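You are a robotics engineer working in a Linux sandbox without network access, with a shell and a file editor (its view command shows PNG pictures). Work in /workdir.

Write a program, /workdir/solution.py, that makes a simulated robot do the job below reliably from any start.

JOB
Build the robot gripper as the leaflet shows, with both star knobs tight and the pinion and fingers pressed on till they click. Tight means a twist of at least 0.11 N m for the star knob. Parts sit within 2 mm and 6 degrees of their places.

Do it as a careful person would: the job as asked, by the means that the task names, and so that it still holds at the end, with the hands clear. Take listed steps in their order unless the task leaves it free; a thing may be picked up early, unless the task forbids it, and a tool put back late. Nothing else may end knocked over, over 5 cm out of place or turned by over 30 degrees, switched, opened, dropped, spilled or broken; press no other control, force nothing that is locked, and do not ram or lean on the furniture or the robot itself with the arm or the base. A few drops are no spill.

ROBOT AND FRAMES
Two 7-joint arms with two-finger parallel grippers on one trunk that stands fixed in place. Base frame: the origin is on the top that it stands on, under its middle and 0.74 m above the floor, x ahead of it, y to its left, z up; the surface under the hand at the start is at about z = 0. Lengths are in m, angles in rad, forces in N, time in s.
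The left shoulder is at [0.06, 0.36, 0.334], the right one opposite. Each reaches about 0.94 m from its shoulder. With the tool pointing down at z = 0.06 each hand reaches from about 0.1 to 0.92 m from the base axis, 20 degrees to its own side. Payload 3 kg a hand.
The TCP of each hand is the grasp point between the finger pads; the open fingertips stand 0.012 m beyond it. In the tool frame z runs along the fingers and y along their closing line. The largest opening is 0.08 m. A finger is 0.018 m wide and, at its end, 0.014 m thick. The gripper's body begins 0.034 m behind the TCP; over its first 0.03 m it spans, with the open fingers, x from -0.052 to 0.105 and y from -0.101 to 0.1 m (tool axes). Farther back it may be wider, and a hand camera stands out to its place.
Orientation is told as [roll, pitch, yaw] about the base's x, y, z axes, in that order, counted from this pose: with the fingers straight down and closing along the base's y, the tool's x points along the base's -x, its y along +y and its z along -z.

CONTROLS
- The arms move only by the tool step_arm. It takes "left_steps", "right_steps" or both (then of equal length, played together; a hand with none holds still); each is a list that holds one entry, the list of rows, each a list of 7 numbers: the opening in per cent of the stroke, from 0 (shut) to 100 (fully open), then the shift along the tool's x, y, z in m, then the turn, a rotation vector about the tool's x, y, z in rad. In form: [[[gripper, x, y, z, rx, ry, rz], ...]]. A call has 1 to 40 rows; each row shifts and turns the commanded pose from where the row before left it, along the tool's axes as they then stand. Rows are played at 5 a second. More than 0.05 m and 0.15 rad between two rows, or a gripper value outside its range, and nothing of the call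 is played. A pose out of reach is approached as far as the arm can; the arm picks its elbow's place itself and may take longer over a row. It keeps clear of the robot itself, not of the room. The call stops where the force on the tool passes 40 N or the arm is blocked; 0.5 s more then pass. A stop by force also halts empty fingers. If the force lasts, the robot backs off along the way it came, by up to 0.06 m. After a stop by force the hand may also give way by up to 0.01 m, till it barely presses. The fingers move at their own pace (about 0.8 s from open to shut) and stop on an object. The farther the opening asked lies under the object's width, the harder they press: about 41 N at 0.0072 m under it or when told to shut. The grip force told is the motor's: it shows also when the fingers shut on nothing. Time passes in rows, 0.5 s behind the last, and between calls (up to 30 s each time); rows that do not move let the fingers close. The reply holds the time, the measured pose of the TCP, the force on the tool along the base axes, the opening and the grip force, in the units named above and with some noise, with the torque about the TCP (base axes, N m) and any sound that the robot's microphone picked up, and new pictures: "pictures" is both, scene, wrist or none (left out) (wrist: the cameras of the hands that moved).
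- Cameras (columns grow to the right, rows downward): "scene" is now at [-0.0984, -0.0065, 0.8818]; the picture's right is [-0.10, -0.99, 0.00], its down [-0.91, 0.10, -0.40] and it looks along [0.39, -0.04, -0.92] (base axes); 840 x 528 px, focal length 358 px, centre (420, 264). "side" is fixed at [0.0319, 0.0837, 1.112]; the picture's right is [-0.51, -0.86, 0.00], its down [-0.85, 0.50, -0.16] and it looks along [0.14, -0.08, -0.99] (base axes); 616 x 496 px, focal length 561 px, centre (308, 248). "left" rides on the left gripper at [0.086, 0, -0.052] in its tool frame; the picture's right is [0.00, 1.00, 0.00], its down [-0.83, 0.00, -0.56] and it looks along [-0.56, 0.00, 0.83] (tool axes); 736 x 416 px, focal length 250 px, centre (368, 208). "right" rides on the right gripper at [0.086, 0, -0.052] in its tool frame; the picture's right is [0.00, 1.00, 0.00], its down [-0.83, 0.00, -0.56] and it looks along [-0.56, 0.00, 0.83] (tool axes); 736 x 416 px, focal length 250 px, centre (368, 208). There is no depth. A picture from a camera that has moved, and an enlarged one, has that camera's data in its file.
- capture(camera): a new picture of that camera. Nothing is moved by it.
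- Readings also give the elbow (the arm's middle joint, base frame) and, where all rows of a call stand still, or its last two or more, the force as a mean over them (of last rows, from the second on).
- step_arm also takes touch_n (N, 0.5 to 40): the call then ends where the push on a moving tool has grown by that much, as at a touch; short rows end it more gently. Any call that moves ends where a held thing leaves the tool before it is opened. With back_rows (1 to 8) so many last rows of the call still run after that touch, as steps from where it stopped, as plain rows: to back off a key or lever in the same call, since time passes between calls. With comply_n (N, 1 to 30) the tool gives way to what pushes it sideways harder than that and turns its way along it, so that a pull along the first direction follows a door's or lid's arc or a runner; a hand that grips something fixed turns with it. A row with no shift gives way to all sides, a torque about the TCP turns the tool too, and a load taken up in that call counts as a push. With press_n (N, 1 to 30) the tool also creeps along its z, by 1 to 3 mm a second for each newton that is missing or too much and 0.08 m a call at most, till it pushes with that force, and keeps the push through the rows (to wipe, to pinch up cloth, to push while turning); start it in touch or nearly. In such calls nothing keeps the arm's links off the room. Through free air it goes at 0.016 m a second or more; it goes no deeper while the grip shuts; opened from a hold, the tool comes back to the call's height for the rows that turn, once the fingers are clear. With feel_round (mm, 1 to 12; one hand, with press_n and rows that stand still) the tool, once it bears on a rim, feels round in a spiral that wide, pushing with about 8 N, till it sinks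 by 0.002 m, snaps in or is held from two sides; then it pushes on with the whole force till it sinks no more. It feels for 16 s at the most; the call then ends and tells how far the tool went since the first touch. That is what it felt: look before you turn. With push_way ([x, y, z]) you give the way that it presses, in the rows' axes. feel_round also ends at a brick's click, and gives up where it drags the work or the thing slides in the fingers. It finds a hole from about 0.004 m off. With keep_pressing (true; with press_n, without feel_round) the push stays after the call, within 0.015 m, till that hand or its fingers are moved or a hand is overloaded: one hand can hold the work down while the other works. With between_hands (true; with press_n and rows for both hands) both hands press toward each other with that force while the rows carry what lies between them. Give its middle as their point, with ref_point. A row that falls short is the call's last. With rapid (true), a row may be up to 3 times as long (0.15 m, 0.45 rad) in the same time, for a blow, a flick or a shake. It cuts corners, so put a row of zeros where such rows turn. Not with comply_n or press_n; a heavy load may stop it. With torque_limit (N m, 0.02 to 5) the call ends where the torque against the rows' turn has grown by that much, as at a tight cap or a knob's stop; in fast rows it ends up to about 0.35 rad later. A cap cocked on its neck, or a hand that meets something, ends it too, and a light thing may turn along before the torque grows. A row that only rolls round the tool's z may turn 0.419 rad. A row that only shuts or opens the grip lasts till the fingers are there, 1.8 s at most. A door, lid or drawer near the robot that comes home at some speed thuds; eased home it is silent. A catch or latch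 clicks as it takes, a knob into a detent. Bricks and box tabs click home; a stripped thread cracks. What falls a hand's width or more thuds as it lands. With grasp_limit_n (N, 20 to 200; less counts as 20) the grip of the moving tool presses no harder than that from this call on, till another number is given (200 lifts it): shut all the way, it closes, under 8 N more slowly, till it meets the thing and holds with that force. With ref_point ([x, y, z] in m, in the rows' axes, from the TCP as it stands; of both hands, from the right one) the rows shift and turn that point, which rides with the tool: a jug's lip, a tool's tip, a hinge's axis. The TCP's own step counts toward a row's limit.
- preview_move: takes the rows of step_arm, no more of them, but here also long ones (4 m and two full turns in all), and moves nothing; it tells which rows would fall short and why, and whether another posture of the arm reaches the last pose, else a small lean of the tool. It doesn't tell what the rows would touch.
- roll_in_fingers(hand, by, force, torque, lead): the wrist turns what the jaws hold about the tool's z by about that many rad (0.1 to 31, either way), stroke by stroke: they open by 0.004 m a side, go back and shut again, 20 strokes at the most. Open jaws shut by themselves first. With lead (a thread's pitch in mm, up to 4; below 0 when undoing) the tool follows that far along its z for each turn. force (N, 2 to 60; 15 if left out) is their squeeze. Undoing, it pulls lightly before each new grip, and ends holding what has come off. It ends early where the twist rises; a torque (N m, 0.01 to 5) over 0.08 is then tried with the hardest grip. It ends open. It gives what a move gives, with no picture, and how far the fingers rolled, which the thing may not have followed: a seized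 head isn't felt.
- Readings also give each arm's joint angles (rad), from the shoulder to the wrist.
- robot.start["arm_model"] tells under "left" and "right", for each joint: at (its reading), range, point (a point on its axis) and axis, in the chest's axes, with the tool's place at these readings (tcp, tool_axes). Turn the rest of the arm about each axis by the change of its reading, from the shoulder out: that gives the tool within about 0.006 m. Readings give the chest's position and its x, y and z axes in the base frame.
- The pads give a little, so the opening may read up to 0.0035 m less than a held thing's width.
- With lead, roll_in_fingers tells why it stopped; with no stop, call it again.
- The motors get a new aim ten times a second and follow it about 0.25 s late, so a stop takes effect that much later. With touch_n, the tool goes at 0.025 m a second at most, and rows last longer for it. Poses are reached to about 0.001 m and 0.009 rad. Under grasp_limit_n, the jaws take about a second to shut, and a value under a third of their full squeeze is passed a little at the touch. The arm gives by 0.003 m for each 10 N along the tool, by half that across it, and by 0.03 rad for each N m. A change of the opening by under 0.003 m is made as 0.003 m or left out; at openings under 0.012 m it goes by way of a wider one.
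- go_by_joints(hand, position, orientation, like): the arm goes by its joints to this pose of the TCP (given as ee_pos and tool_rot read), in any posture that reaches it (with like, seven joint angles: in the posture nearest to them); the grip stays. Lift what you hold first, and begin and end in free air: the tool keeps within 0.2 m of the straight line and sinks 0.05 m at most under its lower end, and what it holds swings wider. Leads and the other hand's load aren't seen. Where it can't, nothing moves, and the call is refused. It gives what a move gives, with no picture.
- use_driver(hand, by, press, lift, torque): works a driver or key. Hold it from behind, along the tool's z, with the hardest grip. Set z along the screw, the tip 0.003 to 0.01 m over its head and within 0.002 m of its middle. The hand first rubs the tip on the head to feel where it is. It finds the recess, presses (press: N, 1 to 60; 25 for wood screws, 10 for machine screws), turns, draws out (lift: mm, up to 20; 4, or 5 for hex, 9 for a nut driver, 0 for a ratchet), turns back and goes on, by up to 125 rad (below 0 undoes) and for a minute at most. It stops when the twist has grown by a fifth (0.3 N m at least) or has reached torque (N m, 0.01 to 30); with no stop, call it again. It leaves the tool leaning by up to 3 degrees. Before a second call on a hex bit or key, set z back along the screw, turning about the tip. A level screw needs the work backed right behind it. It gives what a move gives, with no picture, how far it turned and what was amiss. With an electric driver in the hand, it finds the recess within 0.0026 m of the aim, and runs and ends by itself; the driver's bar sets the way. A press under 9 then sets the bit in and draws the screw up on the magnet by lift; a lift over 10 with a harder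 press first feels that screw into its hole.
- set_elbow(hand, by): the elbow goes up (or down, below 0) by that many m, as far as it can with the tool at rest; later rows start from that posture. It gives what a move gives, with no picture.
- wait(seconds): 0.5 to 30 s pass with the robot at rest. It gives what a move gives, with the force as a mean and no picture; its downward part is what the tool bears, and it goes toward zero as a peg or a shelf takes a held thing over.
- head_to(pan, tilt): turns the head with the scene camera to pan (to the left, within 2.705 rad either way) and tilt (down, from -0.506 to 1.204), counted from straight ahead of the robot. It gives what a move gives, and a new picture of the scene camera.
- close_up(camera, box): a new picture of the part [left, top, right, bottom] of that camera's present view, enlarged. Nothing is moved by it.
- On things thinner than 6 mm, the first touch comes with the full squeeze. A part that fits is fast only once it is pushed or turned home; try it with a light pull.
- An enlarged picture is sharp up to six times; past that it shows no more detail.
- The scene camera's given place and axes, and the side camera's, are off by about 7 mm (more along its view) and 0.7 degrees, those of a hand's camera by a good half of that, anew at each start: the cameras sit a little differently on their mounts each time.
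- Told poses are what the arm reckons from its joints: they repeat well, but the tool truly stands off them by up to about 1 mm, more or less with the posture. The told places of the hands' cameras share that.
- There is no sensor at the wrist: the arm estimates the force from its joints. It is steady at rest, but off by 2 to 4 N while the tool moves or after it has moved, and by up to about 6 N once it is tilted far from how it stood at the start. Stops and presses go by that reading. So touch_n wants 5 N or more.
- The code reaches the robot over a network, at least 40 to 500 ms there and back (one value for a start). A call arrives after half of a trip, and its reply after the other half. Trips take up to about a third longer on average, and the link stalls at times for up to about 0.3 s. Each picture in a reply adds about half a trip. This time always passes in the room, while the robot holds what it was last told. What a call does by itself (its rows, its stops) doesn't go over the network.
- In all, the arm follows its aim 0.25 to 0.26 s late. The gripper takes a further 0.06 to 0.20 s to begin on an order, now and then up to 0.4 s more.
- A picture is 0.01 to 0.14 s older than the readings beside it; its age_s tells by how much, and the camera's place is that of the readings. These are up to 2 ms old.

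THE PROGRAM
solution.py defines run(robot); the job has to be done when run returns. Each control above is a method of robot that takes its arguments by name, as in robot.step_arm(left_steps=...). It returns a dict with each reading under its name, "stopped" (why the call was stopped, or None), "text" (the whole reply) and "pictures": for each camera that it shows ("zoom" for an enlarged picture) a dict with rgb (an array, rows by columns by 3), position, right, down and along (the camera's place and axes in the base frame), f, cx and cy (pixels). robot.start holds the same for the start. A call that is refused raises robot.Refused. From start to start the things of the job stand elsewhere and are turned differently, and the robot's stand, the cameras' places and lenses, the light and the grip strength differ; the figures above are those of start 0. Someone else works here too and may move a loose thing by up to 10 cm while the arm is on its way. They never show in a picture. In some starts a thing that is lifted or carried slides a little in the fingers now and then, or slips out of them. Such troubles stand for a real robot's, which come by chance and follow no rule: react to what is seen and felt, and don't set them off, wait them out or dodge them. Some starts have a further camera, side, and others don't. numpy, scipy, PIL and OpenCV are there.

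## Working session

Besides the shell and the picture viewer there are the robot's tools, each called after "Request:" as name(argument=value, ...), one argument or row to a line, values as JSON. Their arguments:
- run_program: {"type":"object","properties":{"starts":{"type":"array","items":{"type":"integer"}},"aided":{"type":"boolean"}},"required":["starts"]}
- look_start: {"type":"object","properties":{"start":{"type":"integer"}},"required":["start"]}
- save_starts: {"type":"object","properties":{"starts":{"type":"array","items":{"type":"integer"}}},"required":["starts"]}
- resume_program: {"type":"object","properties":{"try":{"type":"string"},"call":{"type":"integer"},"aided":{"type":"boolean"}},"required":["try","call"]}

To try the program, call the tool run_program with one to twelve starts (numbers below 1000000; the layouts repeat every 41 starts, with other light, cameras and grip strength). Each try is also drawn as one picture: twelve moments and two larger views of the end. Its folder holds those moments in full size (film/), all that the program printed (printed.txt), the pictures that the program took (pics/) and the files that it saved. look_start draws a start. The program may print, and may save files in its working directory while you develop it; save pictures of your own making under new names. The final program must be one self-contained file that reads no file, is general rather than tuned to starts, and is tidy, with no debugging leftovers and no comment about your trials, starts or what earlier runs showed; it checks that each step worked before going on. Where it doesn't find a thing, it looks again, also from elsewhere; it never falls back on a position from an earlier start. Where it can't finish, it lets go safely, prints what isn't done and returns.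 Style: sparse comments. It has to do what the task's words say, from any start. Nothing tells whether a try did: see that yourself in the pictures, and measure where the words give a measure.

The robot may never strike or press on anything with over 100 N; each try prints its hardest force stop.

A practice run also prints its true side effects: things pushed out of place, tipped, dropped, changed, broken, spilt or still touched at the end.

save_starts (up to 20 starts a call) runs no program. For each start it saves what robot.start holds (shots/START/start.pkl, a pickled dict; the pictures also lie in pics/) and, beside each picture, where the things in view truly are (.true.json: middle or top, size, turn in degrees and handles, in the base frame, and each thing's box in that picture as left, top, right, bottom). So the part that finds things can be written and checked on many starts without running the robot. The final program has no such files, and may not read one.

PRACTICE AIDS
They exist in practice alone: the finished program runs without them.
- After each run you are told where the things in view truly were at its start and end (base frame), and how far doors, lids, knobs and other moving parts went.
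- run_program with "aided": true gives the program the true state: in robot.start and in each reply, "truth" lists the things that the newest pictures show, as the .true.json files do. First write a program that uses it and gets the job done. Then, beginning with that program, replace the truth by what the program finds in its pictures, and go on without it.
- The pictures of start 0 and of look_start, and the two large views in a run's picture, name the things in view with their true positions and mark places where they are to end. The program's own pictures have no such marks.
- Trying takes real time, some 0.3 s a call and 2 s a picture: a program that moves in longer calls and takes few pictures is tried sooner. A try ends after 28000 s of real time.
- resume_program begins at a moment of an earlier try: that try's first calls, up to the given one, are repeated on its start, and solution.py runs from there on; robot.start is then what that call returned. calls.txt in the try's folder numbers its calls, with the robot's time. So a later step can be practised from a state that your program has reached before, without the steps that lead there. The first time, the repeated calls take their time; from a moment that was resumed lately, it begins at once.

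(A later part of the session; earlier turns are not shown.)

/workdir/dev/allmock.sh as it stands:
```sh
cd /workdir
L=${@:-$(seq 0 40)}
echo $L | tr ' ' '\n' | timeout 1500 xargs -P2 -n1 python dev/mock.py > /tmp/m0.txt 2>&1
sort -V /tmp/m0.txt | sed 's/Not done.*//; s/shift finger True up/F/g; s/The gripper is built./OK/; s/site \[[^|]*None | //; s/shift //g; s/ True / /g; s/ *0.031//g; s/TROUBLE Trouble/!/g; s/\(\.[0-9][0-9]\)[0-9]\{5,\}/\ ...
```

```bash
cd /workdir; (bash dev/allmock.sh > /tmp/allmock_out.txt 2>&1 &) ; cat src/00_head.py src/50_arm.py src/60_rig.py
```

```text
"""Builds the robot gripper kit. Part frames and models are in mm, everything else in m."""
import itertools
import math
from collections import namedtuple
from functools import partial

import cv2
import numpy as np
from scipy.sparse.csgraph import dijkstra
from scipy.spatial import ConvexHull
from scipy.spatial.distance import cdist
from scipy.spatial.transform import Rotation

MM = 0.001
PI = math.pi
X, Y, Z = np.eye(3)
UP = Z
DOWN = np.diag([-1.0, 1.0, -1.0])
HANDS = ("left", "right")


# ---------------------------------------------------------------- poses

def pose(p=(0, 0, 0), R=None):
    T = np.eye(4)
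    T[:3, 3] = p
    if R is not None:
        T[:3, :3] = R
    return T


def turn(v):
    return cv2.Rodrigues(np.array(v, float))[0]


def rotvec(R):
    return Rotation.from_matrix(R).as_rotvec()


def rz(a):
    return turn((0, 0, a))


def at(x=0.0, y=0.0, z=0.0, yaw=0.0):
    return pose(np.array([x, y, z]) * MM, rz(yaw))


def inv(T):
    return pose(-T[:3, :3].T @ T[:3, 3], T[:3, :3].T)


def put(T, P):
    return np.asarray(P) @ T[:3, :3].T + T[:3, 3]


def nudge(T, d):
    """Shifts and turns T along its own axes."""
    return T @ pose(d[:3], turn(d[3:]))


def offset(A, B):
    """The nudge that takes A to B."""
    D = inv(A) @ B
    return np.r_[D[:3, 3], rotvec(D[:3, :3])]


def lifted(T, h):
    return pose(UP * h) @ T


def heading(T):
    return math.atan2(T[1, 0], T[0, 0])


def wrap(a, period=2 * PI):
    return (a + period / 2) % period - period / 2


def unit(v):
    return v / np.maximum(np.linalg.norm(v, axis=-1, keepdims=True), 1e-12)


def dist(a, b=0.0):
    return float(np.linalg.norm(np.asarray(a) - b))



# ---------------------------------------------------------------- driving an arm

CAMERA = pose((0.0864, 0, -0.052), turn((0, -0.597, 0)) @ rz(PI / 2))
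GIVE = 0.35 * MM


class Trouble(Exception):
    """A step did not go as it should."""


class Lost(Trouble):
    """A part is not where it should be; it was last near that place."""

    def __init__(self, message, kind, place):
        super().__init__(message)
        self.kind, self.place = kind, place


class Link:
    """The robot and its latest readings."""

    def __init__(self, robot):
        self.robot, self.now, self.clicks = robot, robot.start, 0

    def call(self, control, **arguments):
        try:
            reply = getattr(self.robot, control)(**arguments)
        except self.robot.Refused as refusal:
            note("REFUSED", control, str(refusal))  #DEV
            raise Trouble(f"{control} was refused ({refusal})") from None
        if "left_ee_pos" in reply:
            self.now = reply
        heard = [line for line in reply["text"].splitlines() if line.startswith("heard")]
        self.clicks += any("snap" in line or "click" in line for line in heard)
        trace(control, arguments, reply)  #DEV
        return reply

    def zoom(self, camera, corner, size):
        return self.call("close_up", camera=camera, box=[*corner.tolist(), *(corner + size).tolist()])["pictures"]["zoom"]


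class Arm:
    def __init__(self, link, hand):
        self.link, self.hand = link, hand
        self.opening, self.mount, self.calibrated, self.doubtful = self.width, np.zeros(6), False, False
        self.load, self.hold, self.grip, self.gripped, self.aim = None, None, None, 0.0, self.T
        self.lens = View(link.now["pictures"].get(hand) or link.call("capture", camera=hand)["pictures"][hand])
        self.gaps, self.barred = [], []

    def read(self, name):
        return np.array(self.link.now[f"{self.hand}_{name}"], float)

    @property
    def T(self):
        return pose(self.read("ee_pos"), Rotation.from_euler("xyz", self.read("tool_rot")).as_matrix() @ DOWN)

    @property
    def q(self):
        return SIGN[self.hand] * self.read("joint angles") + ZERO[self.hand]

    @property
    def width(self):
        return float(self.read("grip_width"))

    def mind_load(self, reply):
        if self.load and self.opening == 0 and ("left the tool" in (reply["stopped"] or "") or self.width < self.gripped / 2):
            kind, self.load = self.load.kind, None
            raise Lost(f"the {kind} slipped out of the {self.hand} hand", kind, self.T[:3, 3] * [1, 1, 0])
        return reply

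    def play(self, poses, **options):
        """Plays one row for each of these poses, and keeps track of the commanded pose."""
        for k in range(0, len(poses), 40):
            path = [self.aim] + poses[k:k + 40]
            rows = [[min(self.opening / 0.08, 1) * 100, *offset(a, b).tolist()] for a, b in zip(path, path[1:])]
            reply = self.link.call("step_arm", **{f"{self.hand}_steps": [rows]}, **options)
            short = "out of reach" in reply["text"]
            self.aim = self.T if reply["stopped"] or short else path[-1]
            if short:
                self.barred.append(poses[-1])
            elif "press_n" in options and not reply["stopped"]:
                self.aim = nudge(self.aim, (0, 0, offset(self.aim, self.T)[2] + GIVE * options["press_n"], 0, 0, 0))
            note("   rows", len(rows), "miss", np.round(offset(path[-1], self.T) * 1000, 1), "F", self.read("contact_force"), "w", self.width)  #DEV
            if self.mind_load(reply)["stopped"]:
                break
        return reply

    def line(self, A, B, pace):
        d = offset(A, B)
        n = max(1, math.ceil(max(dist(d[:3]) / pace, dist(d[3:]) / min(5 * pace, 0.14))))
        return [nudge(A, d * k / n) for k in range(1, n + 1)]

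    def glide(self, T, pace=0.025, **options):
        """A straight move, at that pace in m a row."""
        return self.play(self.line(self.aim, T, pace), **options)

    def settle(self, T, pace=0.015, **options):
        """A straight move whose last row is large enough to get past the arm's dead band."""
        near = nudge(lifted(T, 1.5 * MM), (0, 0, 0, 0, 0, 0.012))
        return self.play(self.line(self.aim, near, pace) + [near, T], **options)

    def jaws(self, opening):
        self.opening = opening = min(opening, 0.08)
        for _ in range(4):
            if abs(self.width - opening) < 3 * MM:
                return
            self.play([self.aim] * 2)
        raise Trouble(f"the {self.hand} jaws don't open")

    def shut(self, width):
        """Shuts the jaws, and tells whether they hold something of that width."""
        self.opening, before = 0.0, 1.0
        for _ in range(3):
            self.play([self.aim] * 2)
            if self.width < width + 2.5 * MM or self.width > before - MM:
                break
            before = self.width
        self.gripped = self.width
        return -3.6 * MM < self.width - width < 2.5 * MM

    def roll(self, angle, pace=0.4, **options):
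        """Turns the hand about its own axis, clockwise as seen from behind."""
        angles = np.linspace(0, angle, 2 + int(abs(angle) / pace))[1:]
        if self.play([self.aim @ at(yaw=a) for a in angles], **options)["stopped"]:
            raise Trouble(f"the {self.hand} hand was stopped as it turned")

    def ease(self):
        """Takes the push off after a press."""
        self.glide(nudge(self.aim, (0, 0, offset(self.aim, self.T)[2], 0, 0, 0)))

    def rise(self, height):
        self.aim, goal = self.T, lifted(self.T, height)
        if "out of reach" in self.glide(goal)["text"]:
            for q in nearest(self.hand, goal, self.q):
                self.swing(q)

    def swing(self, q):
        T = chain(self.hand, q)[7]
        try:
            reply = self.link.call("go_by_joints", hand=self.hand, position=T[:3, 3].tolist(),
                                   orientation=Rotation.from_matrix(T[:3, :3] @ DOWN).as_euler("xyz").tolist(),
                                   like=((q - ZERO[self.hand]) * SIGN[self.hand]).tolist())
        except Trouble:
            note("   by rows", np.round(self.q, 2), np.round(q, 2))  #DEV
            path = [self.aim, *chain(self.hand, np.linspace(self.q, q, 11)[1:])[7]]
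            return self.play([S for A, B in zip(path, path[1:]) for S in self.line(A, B, 0.025)])
        self.aim = self.T if reply["stopped"] else T
        note("   swing", self.hand, np.round(q, 2), "miss", np.round(np.abs(self.q - q).max(), 3), np.round(dist(self.T[:3, 3], T[:3, 3]) * 1000, 1), reply["stopped"] or "")  #DEV
        return self.mind_load(reply)

    def follow(self, route):
        """Goes straight by the joints through these postures, and tells whether the arm kept to that way."""
        for q in route:
            way = np.linspace(self.q, q, math.ceil((np.abs(q - self.q) / [1.0, 1.0, 1.2, 1.2, 1.6, 1.6, 6]).max()) + 1)
            for before, step in zip(way, way[1:]):
                if self.swing(step)["stopped"]:
                    self.barred.append(chain(self.hand, route[-1])[7])
                    self.swing(before)
                    raise Trouble(f"the {self.hand} arm was stopped on its way")
                if apart(self.hand, self.q, step) > 0.08:
                    return False
        return True

    def screens(self, T):
        """The jaws and what they hold, with the tool at T."""
        jaws = [(JAW, T @ pose(R=rz(a)) @ pose((0, self.width / 2, 0))) for a in (0, PI)]
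        return jaws + ([(self.load.shape, T @ self.hold)] if self.load else [])

    def view(self, picture):
        """The told places of camera and tool disagree by a constant, which is taken out here."""
        self.gaps.append(picture["position"] - (self.T @ CAMERA)[:3, 3])
        view = View(dict(picture, position=picture["position"] - np.median(self.gaps, 0)), self.mount)
        view.tool = view.told @ inv(CAMERA)
        view.screens = self.screens(view.tool)
        return view

    def wide(self):
        return self.view(self.link.call("capture", camera=self.hand)["pictures"][self.hand])

    def look(self, points, margin=0.004):
        """An enlarged picture of these points."""
        lens = self.lens
        lens.told = self.T @ CAMERA
        lens.remount(self.mount)
        uv = np.clip(lens.project(points), 0, lens.size)
        extent = uv.max(0) - uv.min(0) + 2 * margin * lens.scale(np.mean(points, 0))
        size = np.round(lens.size * np.clip((extent / lens.size).max(), 1 / 6, 1)).astype(int)
        corner = np.clip((uv.max(0) + uv.min(0) - size) / 2, 0, lens.size - size).astype(int)
        return self.view(self.link.zoom(self.hand, corner, size))


# ---------------------------------------------------------------- the table and the two arms

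PARKED = {hand: np.array([0.7 * s, -0.45, 0, -2.35, 0, 1.4, -0.8 * s]) for hand, s in zip(HANDS, (1, -1))}
MAST = ([box(at(yaw=k * PI / 4), -49, 49, -20, 20, 0, 60) for k in range(4)]
        + [box(at(), -34, 34, -34, 34, 60, 84), box(at(), -110, 75, -25, 25, 84, 107),
           box(pose((0, 0, 0.104), turn((0, -0.11, 0))), -40, 16, -22, 22, 0, 900), box(at(), -200, -20, -70, 70, 780, 1000)])
FENCE = box(at(), -600, 800, 790, 1200, 0, 1200)


class Thing:
    """A part of the kit. Its source is the wide picture that showed it, till it has been seen from close by."""

    def __init__(self, kind, T, merit=1.0, source=None):
        self.kind, self.shape, self.T, self.merit, self.source = kind, SHAPES[kind], T, merit, source
        self.members = [(kind, np.eye(4))]

    def boxes(self, T=None):
        T = self.T if T is None else T
        return [box(T @ seat, *b) for kind, seat in self.members for b in BULK[kind]]

    def points(self, T=None):
        corners = list(itertools.product(*zip(self.shape.low, self.shape.high)))
        return put(self.T if T is None else T, corners)

    @property
    def middle(self):
        return put(self.T, self.shape.middle)

    @property
    def upright(self):
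        return self.T[2, 2] > 0.98

    @property
    def spin(self):
        """How far to look for its heading."""
        return 0 if self.kind == "spacer" and self.upright else 0.06

    def set_member(self, n, kind, seat):
        self.members[n:n + 1] = [(kind, seat)]
        self.shape = merged([(SHAPES[k], S) for k, S in self.members])

    def drop_member(self):
        self.members.pop()
        self.set_member(0, *self.members[0])


class Clutter:
    kind = "clutter"

    def __init__(self, T, size, source=None):
        self.T, self.size, self.source = T, np.array(size), source

    def boxes(self):
        return [(lifted(self.T, self.size[2] / 2), self.size / 2)]


class Rig:
    def __init__(self, robot):
        self.link = Link(robot)
        self.arms = [Arm(self.link, hand) for hand in HANDS]
        self.things, self.bulky, self.clutter, self.walls = [], [], [], []

    def other(self, arm):
        return self.arms[arm is self.arms[0]]

    def everything(self, skip=()):
        return [t for t in self.things + self.bulky + self.clutter + self.walls if t not in skip]

    def space(self, arm, opening, skip=(), beside=None, load=np.zeros((0, 4))):
        """The room for an arm with that opening and load, beside the other arm's balls (parked, if not given)."""
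        other = self.other(arm).hand
        beside = arm_balls(other, PARKED[other], hand_balls(0.08)) if beside is None else beside
        balls = np.vstack([np.vstack(beside) + [0, 0, 0, 25 * MM], BASE_BALLS[other]])
        boxes = MAST + [FENCE] + [b for t in self.everything(skip) for b in t.boxes()]
        return Space(arm.hand, np.vstack([hand_balls(min(opening, 0.08)), load]), boxes, balls, arm.barred)

    def travel(self, arm, q):
        """Brings an arm to a posture, and plans anew where it strays."""
        other = self.other(arm)
        load = filling(arm.load.boxes(arm.hold) if arm.load else [])
        space = self.space(arm, arm.width, (), arm_balls(other.hand, other.q, hand_balls(other.width)), load)
        for _ in range(4):
            route = space.route(arm.q, q)
            if route is None:
                break
            if arm.follow(route):
                return
        arm.barred.append(chain(arm.hand, q)[7])
        raise Trouble(f"the {arm.hand} arm finds no free way")

    def park(self, arm):
        if dist(arm.q, PARKED[arm.hand]) > 0.2:
            self.travel(arm, PARKED[arm.hand])

    def engage(self, arm, q):
        self.park(self.other(arm))
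        self.travel(arm, q)

    def effort(self, arm, q):
        """The cost of bringing an arm to that posture."""
        other = self.other(arm)
        return 0.12 * dist(arm.q, q) + 0.3 * (dist(other.q, PARKED[other.hand]) > 0.2)

    def viewpoints(self, arm, P, height, yaws=np.arange(12) * PI / 6):
        """(cost, posture, heading) for upright poses of the hand from which its camera sees P."""
        space, found = self.space(arm, arm.width), []
        for yaw in yaws:
            T = pose(P + UP * height, rz(yaw) @ DOWN) @ pose((0.35 * height - 0.07, 0, 0))
            stance = space.tool_room(T) > 0.02 and space.stance([T])
            if stance:
                found.append((*stance, yaw))
        return found
```

```bash
cd /workdir; cat src/70_handling.py
```

```text
# ---------------------------------------------------------------- taking parts up and setting them down

RISE = 0.07
HOME = np.array([0.33, 0.0, 0.0])
Grip = namedtuple("Grip", "T width cost put rest", defaults=(0.0, np.eye(4), np.eye(4)))
Pick = namedtuple("Pick", "cost arm thing T grip back q")

# The point, closing line and width for turning a part over or moving it aside.
PINCHES = {"body": [((x, 0, 35), Y, 56) for x in (0, 25, -25)],
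           "servo": [((0, 0, 24), Y, 20), ((0, 0, 27), X, 54)],
           "pinion": [((0, 0, 4), rz(PI / 16) @ Y, 26.2)],
           "rack": [((0, 0, 9), X, 72), ((30, 0, 33), Y, 7), ((0, 1.6, 9), Y, 13.4), ((-28, 1.6, 9), Y, 13.4)],
           "spacer": [((0, 0, 13.5), Y, 12)],
           "cover": [((x, 0, 10), Y, 56) for x in (0, 25, -25, 50, -50)],
           "knob": [((0, 0, 8.6), X, 21), ((0, 0, 8.6), Y, 18.4)],
           "finger": [((0, 0, 42), Y, 14), ((0, 0, 42), X, 8), ((0, 19, 8), Z, 16), ((0, 9.2, 8), Y, 34.5)],
           "tip": [((0, 0, 14), X, 14.7), ((0, 0, 14), Y, 20.6)]}
LEANS = list(itertools.product([0] + [s * a for a in (15, *range(25, 66, 5)) for s in (1, -1)], (0, 7, -7, 14, -14, 21, -21), [0]))
FLIPS = list(itertools.product(range(-55, 56, 4), [0], (0, 6, 12)))


def pad_height(T, width):
    """How high the jaws' lowest corner is over the table."""
    return T[2, 3] + 12.3 * MM * T[2, 2] - 9.3 * MM * abs(T[2, 0]) - (width / 2 + 0.02) * abs(T[2, 1])


def palm_height(T):
    return (put(T, PALM_BALLS[:, :3])[:, 2] - PALM_BALLS[:, 3]).min()


def fouls(shape, G, width):
    """Whether jaws at G would meet a part anywhere but on the faces that they are to hold."""
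    jaw = np.array(list(itertools.product(np.linspace(-9, 9, 5), width / 2 + np.array([1.5, 6, 12]), np.linspace(-4, 12, 5))))
    P = put(G, np.vstack([jaw, jaw * [1, -1, 1]]) * MM)
    return any(((P @ hull[:, :3].T + hull[:, 3]).max(1) < MM).any() for _, hull in shape.solids)


def cants(T):
    """Grips by which the body is tilted off its side, so far that it sinks on its foot when let go."""
    s, found = np.sign(T[2, 1]), []
    leaning = grounded(SHAPES["body"], pose(Y * -9 * MM * s, turn(X * 0.84 * s)))
    for x, tilt, y in itertools.product((0, 25, -25), np.radians((0, 15, -15, 30, -30)), (Z, -Z)):
        z = turn(Z * tilt) @ Y * -s
        G = pose(np.array([x, 22 * s, 18.5]) * MM, np.c_[np.cross(y, z), y, z])
        found.append(Grip(G, 37 * MM, abs(tilt) + abs(x) / 100, leaning))
    return found


def regrips(kind, T):
    """Grips by which a part that lies as in T can be set down the same way up, or more upright."""
    if kind == "body" and T[2, 2] < 0.5:
        return cants(T)
    shape, up, found = SHAPES[kind], T[2, :3], []
    bulk = [box(at(), *b) for b in BULK[kind]]
    for (point, axis, width), rest in itertools.product(PINCHES[kind], RESTS[kind][kind == "cover":]):
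        goal = rest[2, :3]
        plain = up @ goal > 0.98
        if max(abs(axis @ up), abs(axis @ goal)) > 0.3 or not (plain or goal[2] > up[2] + 0.5) or up @ goal < -0.5:
            continue
        rest = pose(-put(rest, shape.middle) * [1, 1, 0]) @ rest
        for (tilt, roll, short), y in itertools.product(np.radians(LEANS if plain else FLIPS), (axis, -axis)):
            z = -turn(y * tilt) @ unit(up - y * (y @ up))
            square = np.c_[np.cross(y, z), y, z]
            G = pose(np.array(point) * MM, turn(np.cross(y, up) * roll) @ square)
            leaning = grounded(shape, rest @ pose(R=turn(y * short * np.sign(np.cross(up, goal) @ y))))
            for S in (T, leaning):
                height = min(pad_height(S @ G, width * MM), palm_height(S @ G) - MM if plain else 1)
                G[:3, 3] += unit(S[2, :3] - y * (y @ S[2, :3])) * max(1.5 * MM - height, 0)
            room = min(palm_height(T @ G), palm_height(leaning @ G))
            # Each pad has to meet the part well inside its own edges.
            pads = put(G, [(0, s * (width / 2 - 1) * MM, z * MM) for s in (1, -1) for z in (0, 5, 10)])
            if (room > 2 * MM and (clearance(bulk, put(G, PALM_BALLS[:, :3])) > PALM_BALLS[:, 3] + MM).all()
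                    and clearance(bulk, pads).reshape(2, 3).min(1).max() < 3 * MM
                    and not fouls(shape, pose(G[:3, 3], square), width)):
                cost = abs(tilt) * plain + 15 * abs(roll) + 6 * short + max(1 - room / 0.01, 0)
                found.append(Grip(G, width * MM, cost + abs(point[0]) / 100 + abs(axis @ X) * 0.3, leaning, rest))
    return found


def rubs(thing):
    """Grips by which the shut fingertips bear on the broad top of a thing, at its middle or toward the hand."""
    B, half = thing.boxes()[0]
    top, found = B[:3, 3] + UP * (np.abs(B[2, :3]) @ half), []
    rim = 0.6 * np.delete(half, np.abs(B[2, :3]).argmax()).min()
    if top[2] > put(thing.T, thing.shape.corners)[:, 2].max() - 3 * MM:
        for yaw, tilt, out in itertools.product(np.arange(16) * PI / 8, np.radians(range(-60, 61, 10)), (0, 1)):
            G = pose(top + rz(yaw) @ X * np.sign(tilt) * rim * out, rz(yaw) @ turn(Y * tilt) @ DOWN)
            found.append(Grip(inv(thing.T) @ G @ at(9.3 * np.sign(G[2, 0]), 0, -12.3), 0.0, abs(tilt) + 2 * out))
    return found


class Handler(Scout):
    def picks(self, thing, T, choices, enough=8):
        """Some ways to take the thing from the pose T by these (cost, arm, grip), the best first."""
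        spins, spaces, options, found = SPINS.get(thing.kind, 1) if abs(T[2, 2]) > 0.98 else 1, {}, [], []
        T = lifted(T, max(-put(T, thing.shape.corners)[:, 2].min(), 0))
        for (cost, arm, grip), spin in itertools.product(choices, range(spins)):
            S = T @ at(yaw=2 * PI * spin / spins)
            G = lifted(S @ grip.T, max(MM - pad_height(S @ grip.T, grip.width), 0))
            spaces.setdefault((arm, grip.width), []).append((cost + grip.cost, S, G, grip))
        for (arm, width), group in spaces.items():
            space = self.space(arm, width + 12 * MM, [thing])
            rooms = space.tool_room([G for _, _, G, _ in group])
            options += [(cost + tightness(room), arm, space, *rest) for room, (cost, *rest) in zip(rooms, group) if room > MM]
        for _, arm, space, S, G, grip in sorted(options, key=lambda o: o[0])[:40 * enough]:
            if sum(pick.arm is arm for pick in found) < enough:
                for cost, back, q in itertools.islice(self.ways_out(arm, space, thing, S, G), 1):
                    cost += min(c for c, a, g in choices if a is arm and g is grip) + grip.cost + self.effort(arm, q)
                    found.append(Pick(cost, arm, thing, S, grip._replace(T=inv(S) @ G), back, q))
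        return sorted(found, key=lambda p: p.cost)

    def ways_out(self, arm, space, thing, T, G):
        """Yields (cost, way, posture) for straight ways up from a grip, from whose end the thing is in view."""
        if not len(postures(arm.hand, G)):
            return
        load = filling(thing.boxes(T))
        for slant in (0, 0.6, -0.6, 1.05, -1.05):
            back = turn(G[:3, 1] * slant) @ UP * (RISE + 0.025 * abs(slant))
            x, y, z = put(inv(pose(back) @ G @ CAMERA), put(T, thing.shape.middle))
            if abs(x) < z and abs(y) < 0.65 * z and space.gap(carried(pose(back), load)) > 0:
                lane = space.lane(G, back)
                if lane:
                    yield lane[0] + abs(slant), back, lane[1]

    def crowding(self, thing, places):
        """What it costs to have the thing at these (x, y, heading), among the other things."""
        long = thing.kind in ("body", "cover")
        ways = np.c_[np.cos(places[:, 2]), np.sin(places[:, 2]), 0 * places[:, 2]]
        spine = (places * [1, 1, 0] + UP * 0.01)[:, None] + ways[:, None] * np.linspace(-0.05, 0.05, 5)[:, None] * long
        cost = np.zeros(len(places))
        for other in self.everything([thing]):
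            gap = clearance(other.boxes(), spine).min(1) - (0.032 if long else thing.shape.radius)
            reach = 0.11 if other.kind in ("body", "finger", "leaflet", "carton") else 0.06
            cost += np.where(gap > 0.012, 2 * np.maximum(1 - gap / reach, 0) ** 2, np.inf)
        return cost

    def free_places(self, thing):
        """(cost, frame) for some free places on the table."""
        places = np.array(list(itertools.product(np.arange(0.2, 0.47, 0.02), np.arange(-0.4, 0.41, 0.02),
                                                 np.arange(12) * PI / 6)))
        away = np.linalg.norm(places[:, :2] - HOME[:2], axis=1)
        if thing.kind == "body":
            cost = 60 * away ** 2 + 0.6 * np.cos(places[:, 2]) ** 2
        else:
            cost = 4 * away ** 2 + np.linalg.norm(places[:, :2] - thing.middle[:2], axis=1)
        cost += self.crowding(thing, places)
        found = []
        while len(found) < 72 and cost.min() < np.inf:
            x, y, yaw = places[cost.argmin()]
            found.append((cost.min(), pose((x, y, 0), rz(yaw))))
            cost[(np.abs(places - (x, y, yaw)) < (0.07, 0.07, 0.1)).all(1)] = np.inf
        return found

    def berths(self, arm, thing, grip, places):
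        """(cost, frame, posture) for those places at which a thing in that grip can be set down."""
        space = self.space(arm, grip.width + 12 * MM, [thing])
        lanes = [(cost, F, space.lane(self.landing(F, grip, grip.T), UP * RISE)) for cost, F in places]
        return [(cost + lane[0], F, lane[1]) for cost, F, lane in lanes if lane]

    @staticmethod
    def landing(frame, grip, G):
        T = frame @ grip.put @ G
        return lifted(T, max(MM - pad_height(T, grip.width), 0))

    def plan_shift(self, thing, prospect):
        """The best (pick, frame, posture) to move a thing to a pose whose prospect is not None."""
        grips, places, options, plans, prospects = regrips(thing.kind, thing.T), self.free_places(thing), [], [], {}
        for arm, rises in itertools.product(self.arms, (True, False)):
            choices = [(5 * (not arm.calibrated), arm, grip) for grip in grips
                       if (grip.rest[2, 2] > thing.T[2, 2] + 0.3) == rises]
            for pick in self.picks(thing, thing.T, choices)[:4 if rises else 2]:
                options += [(pick.cost + cost + 0.12 * dist(pick.q, q) + 10 * (1 - pick.grip.rest[2, 2]), pick, F, q)
                            for cost, F, q in self.berths(arm, thing, pick.grip, places)]
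        for cost, pick, F, q in sorted(options, key=lambda o: o[0]):
            key = (F @ pick.grip.rest).tobytes()
            if key not in prospects:
                prospects[key] = prospect(F @ pick.grip.rest)
            if prospects[key] is not None:
                plans.append((cost + prospects[key], pick, F, q))
            if len(plans) > 4 or len(prospects) > 40:
                break
        note("  shift", thing.kind, len(grips), len(options), len(prospects), [round(p[0], 1) for p in plans])  #DEV
        return min(plans, key=lambda p: p[0])[1:] if plans else None

    def shift(self, thing, prospect):
        """Turns or moves a thing, and tells whether it found a way to try."""
        plan = self.plan_shift(thing, prospect)
        if plan and self.take(plan[0]):
            self.put_down(plan[0].arm, plan[0].grip, *plan[1:])
        return bool(plan)

    def approach(self, pick):
        """Goes over a thing, and gives the pick as it is from close by, with the picture; None if it doesn't suit."""
        arm, thing = pick.arm, pick.thing
        self.calibrate(arm)
        arm.jaws(pick.grip.width + 12 * MM)
        self.engage(arm, pick.q)
        steep = self.identify(arm, thing)
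        self.glance(arm)
        for again in self.picks(thing, thing.T, [(0, arm, pick.grip)], 16) if thing.T[2, :3] @ pick.T[2, :3] > 0.98 else ():
            way = offset(arm.T, pose(again.back) @ again.T @ again.grip.T)
            if dist(way[:3]) < 0.04 and dist(way[3:]) < 0.6 and apart(arm.hand, again.q, arm.q) < 0.2:
                thing.T = again.T
                return again, steep
        return None

    @staticmethod
    def descend(pick, goal):
        arm, top = pick.arm, pose(0.85 * pick.back) @ goal
        arm.play(arm.line(arm.aim, top, 0.02) + arm.line(top, goal, 0.005), touch_n=12)
        if dist(arm.T[:3, 3], goal[:3, 3]) > 3 * MM:
            arm.barred.append(pick.T @ pick.grip.T)
            raise Trouble(f"something is in the way next to the {pick.thing.kind}")

    def take(self, pick):
        close = self.approach(pick)
        if close:
            self.grasp(*close)
        return bool(close)

    def plan_drag(self, thing, prospect):
        """The best (pick, way) to draw a thing over the table to a pose whose prospect is not None."""
        picks = self.picks(thing, thing.T, [(0, arm, grip) for grip in rubs(thing) for arm in self.arms])[:4]
        for length in (0.008, 0.014, 0.022, 0.035, 0.05, 0.07) if picks else ():
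            ways = [rz(a) @ X * length for a in np.arange(12) * PI / 6]
            costs = [(prospect(pose(way) @ thing.T), way * (1 + 0.004 / length)) for way in ways]
            for _, way in sorted((c for c in costs if c[0] is not None), key=lambda c: c[0]):
                for pick in picks:
                    if self.space(pick.arm, 0.0, [thing]).lane(pick.T @ pick.grip.T, way):
                        return pick, way
        return None

    def drag(self, thing, prospect):
        """Draws a thing over the table with the fingertips, and tells whether it found a way to try."""
        plan = self.plan_drag(thing, prospect)
        close = plan and self.approach(plan[0])
        if close:
            pick, way, arm = close[0], plan[1], plan[0].arm
            arm.shut(0.0)
            self.descend(pick, lifted(pick.T @ pick.grip.T, 5 * MM))
            arm.glide(lifted(arm.aim, -9 * MM), 0.001, touch_n=6)
            arm.play([lifted(arm.aim, -1.5 * MM)] + arm.line(arm.aim, pose(way - UP * 1.5 * MM) @ arm.aim, 0.003))
            thing.T = pose(way) @ thing.T
            arm.rise(RISE)
            arm.jaws(0.04)
            self.identify(arm, thing)
        return bool(plan)

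    def grasp(self, pick, steep):
        arm, thing, grip = pick.arm, pick.thing, pick.grip
        self.descend(pick, thing.T @ grip.T)
        low = arm.look(thing.points(), 0.004)
        thing.T, _ = triangulate(steep, low, thing.shape, thing.T, thing.spin)
        snap("low_" + thing.kind, low, [(thing.shape, thing.T)])  #DEV
        aside = ((thing.T @ grip.T)[:3, 3] - arm.T[:3, 3]) * [1, 1, 0]
        if dist(aside) > 1.5 * MM:
            arm.glide(pose(aside) @ arm.aim, 0.005)
        if not arm.shut(grip.width):
            raise Trouble(f"the jaws didn't get hold of the {thing.kind}")
        view = arm.look(thing.points(), 0.004)
        T, quality = slide(view, thing.shape, thing.T, 0.0025, thing.spin, sink=0)
        snap("shut_" + thing.kind, view, [(thing.shape, T)])  #DEV
        note("  shut", thing.kind, arm.width, round(quality, 2), mm(offset(thing.T, T)), "hold", mm(offset(inv(grip.T), inv(view.tool) @ T)))  #DEV
        if thing.kind == "cover" and T[2, 3] > 6 * MM:
            self.clutter.append(Clutter(lifted(T, -T[2, 3]), (0.072, 0.072, 0.012)))
        self.things.remove(thing)
        arm.load, arm.hold, arm.grip = thing, inv(view.tool) @ (T if quality > 0.15 else thing.T), grip
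        arm.glide(pose(pick.back) @ arm.aim)

    def has_slid(self, arm):
        """Whether a picture shows the held part elsewhere in the jaws than it was."""
        shape = merged([(arm.load.shape, arm.hold)])
        view = arm.look(arm.load.points(arm.T @ arm.hold), 0.006)
        view.screens.pop()
        _, still = refine([view], shape, view.tool, np.full(6, 1e-6))
        T, moved = locate(view, shape, view.tool, (0.003, 0, 0.006, 0, 0.12, 0), (0.003, 0.0005, 0.006, 0.003, 0.12, 0.01))
        before, after = (view.project(put(S, shape.P)) for S in (view.tool, T))
        slip = np.linalg.norm(after - before, axis=1).mean() / view.scale(put(T, shape.middle))
        snap("held_" + arm.load.kind, view, [(shape, T)])  #DEV
        note("  held", arm.load.kind, round(still, 2), round(moved, 2), mm(slip), mm(offset(view.tool, T)), "w", arm.width)  #DEV
        return moved > still + 0.05 and slip > 0.6 * MM or moved > still + 0.2 and dist(T[:3, 3], view.tool[:3, 3]) > 1.2 * MM

    def let_go(self, arm, spare):
        width, arm.load, arm.aim = arm.grip.width, None, arm.T
        arm.jaws(width + spare)

    def put_down(self, arm, grip, frame, q):
        thing = arm.load
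        self.engage(arm, q)
        goal = self.landing(frame, grip, inv(arm.hold))
        top, near = lifted(goal, RISE - 0.01), lifted(goal, 8 * MM)
        arm.play(arm.line(arm.aim, top, 0.02) + arm.line(top, near, 0.005), touch_n=10)
        arm.glide(lifted(goal, -2 * MM), 0.001, touch_n=6)
        note("  put", thing.kind, mm(offset(goal, arm.T)), "height", mm(arm.T[2, 3] - goal[2, 3]), arm.read("contact_force"))  #DEV
        if arm.T[2, 3] - goal[2, 3] > 0.012:
            self.clutter.append(Clutter(frame, (0.04, 0.04, 0.03)))
            raise Trouble(f"something is in the way under the {thing.kind}")
        thing.T = frame @ grip.rest
        self.things.append(thing)
        self.let_go(arm, 12 * MM)
        if abs(arm.T[2, 1]) > 0.5:
            arm.glide(arm.aim @ at(z=-30), 0.004)
        arm.rise(RISE)

    def berth(self, arm):
        """A free place for what an arm holds, and the posture over it."""
        arm.load.T = arm.T @ arm.hold
        berths = self.berths(arm, arm.load, arm.grip, self.free_places(arm.load))
        if not berths:
            raise Trouble(f"there is no free place for the {arm.load.kind}")
        return min(berths, key=lambda b: b[0] + self.effort(arm, b[2]))[1:]

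    def put_aside(self, arm):
        self.put_down(arm, arm.grip, *self.berth(arm))

    def lower(self, arm):
        """Sets what an arm holds on whatever is under it."""
        arm.glide(lifted(arm.T, -arm.T[2, 3]), 0.003, touch_n=8)
        self.let_go(arm, 12 * MM)
        arm.rise(RISE)

    def fallen(self, kind):
        """The outlines of what may be a part that lies on the body, each at its height."""
        body, sights, found = self.body, [], []
        for arm in self.hover(body.middle, 0.16, 2):
            view = arm.look(body.points(), 0.04)
            T, quality = slide(view, body.shape, body.T, 0.006, body.spin)
            body.T = T if quality > 0.15 else body.T
            known = [(SHAPES[k], t.T @ S) for t in self.things for k, S in t.members if k == kind]
            sights.append([(view, uv) for uv in strays(view, colours(view, self.tone), kind, known) if quality > 0.15])
            keep_sight(self, kind, view, quality, sights[-1])  #DEV
        heights = np.arange(0.004, 0.11, MM)[:, None]
        for (a, here), (b, there) in itertools.product(*sights) if len(sights) == 2 else ():
            gaps = np.linalg.norm(a.ground(here.mean(0), heights) - b.ground(there.mean(0), heights), axis=1)
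            z = heights[gaps.argmin(), 0]
            outline = np.vstack([a.ground(here, z), b.ground(there, z)])
            note("  stray", len(here), len(there), "gap", mm(gaps.min()), mm(put(inv(body.T), outline.mean(0))))  #DEV
            if gaps.min() < 0.01 and z > 0.022 and clearance(body.boxes(), outline).min() < 0.025:
                found.append(outline)
        return found

    def pinches(self, outline):
        """Yields (cost, arm, pose, width, posture) for upright grips across an outline that hold nothing else."""
        for arm, yaw, height in itertools.product(self.arms, np.arange(24) * PI / 12, np.arange(6) * 0.003):
            T = pose(outline.mean(0) + UP * height, rz(yaw) @ DOWN)
            x, y, _ = put(inv(T), outline).T
            low, high = np.percentile(y[np.abs(x) < max(0.009, 2 * np.abs(x).min())], (3, 97))
            T, width = T @ pose((0, (low + high) / 2, 0)), high - low
            if width < 0.07 and self.space(arm, width / 2).tool_room(T) > 0:
                lane = self.space(arm, width + 14 * MM).lane(T, UP * RISE)
                if lane:
                    yield 0.3 * lane[0] + 150 * (width + height) - math.log(len(outline)), arm, T, width, lane[1]

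    def take_off(self, kind):
        """Takes a part that has fallen on the body to a free place, and gives that place, or None."""
        for _ in range(4):
            options = [pinch for outline in self.fallen(kind) for pinch in self.pinches(outline)]
            if not options:
                break
            _, arm, T, width, q = min(options, key=lambda o: o[0])
            arm.barred.append(T)
            arm.jaws(width + 14 * MM)
            self.engage(arm, q)
            if not arm.glide(T, 0.004, touch_n=8)["stopped"]:
                arm.glide(lifted(T, -4 * MM), 0.001, touch_n=6)
            arm.shut(width)
            note("take off", kind, mm(put(inv(self.body.T), T[:3, 3])), mm(width), "got", arm.width, "miss", mm(offset(T, arm.T)[:3]))  #DEV
            if arm.width > 3 * MM:
                arm.load, arm.hold = Thing(kind, T), pose(-SHAPES[kind].middle)
                arm.grip = Grip(pose(UP * 0.02, DOWN), arm.width)
            arm.rise(RISE)
            if arm.load:
                frame, q = self.berth(arm)
                self.engage(arm, q)
                self.lower(arm)
                return frame[:3, 3]
        return None

    def seek(self, kind, near=None):
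        """Finds a part that has gone astray, beginning with the body if it may have fallen on that."""
        place = self.take_off(kind) if kind != "spacer" and (near is None or dist(near, self.body.middle) < 0.22) else None
        self.search(kind, near if place is None else place)
```

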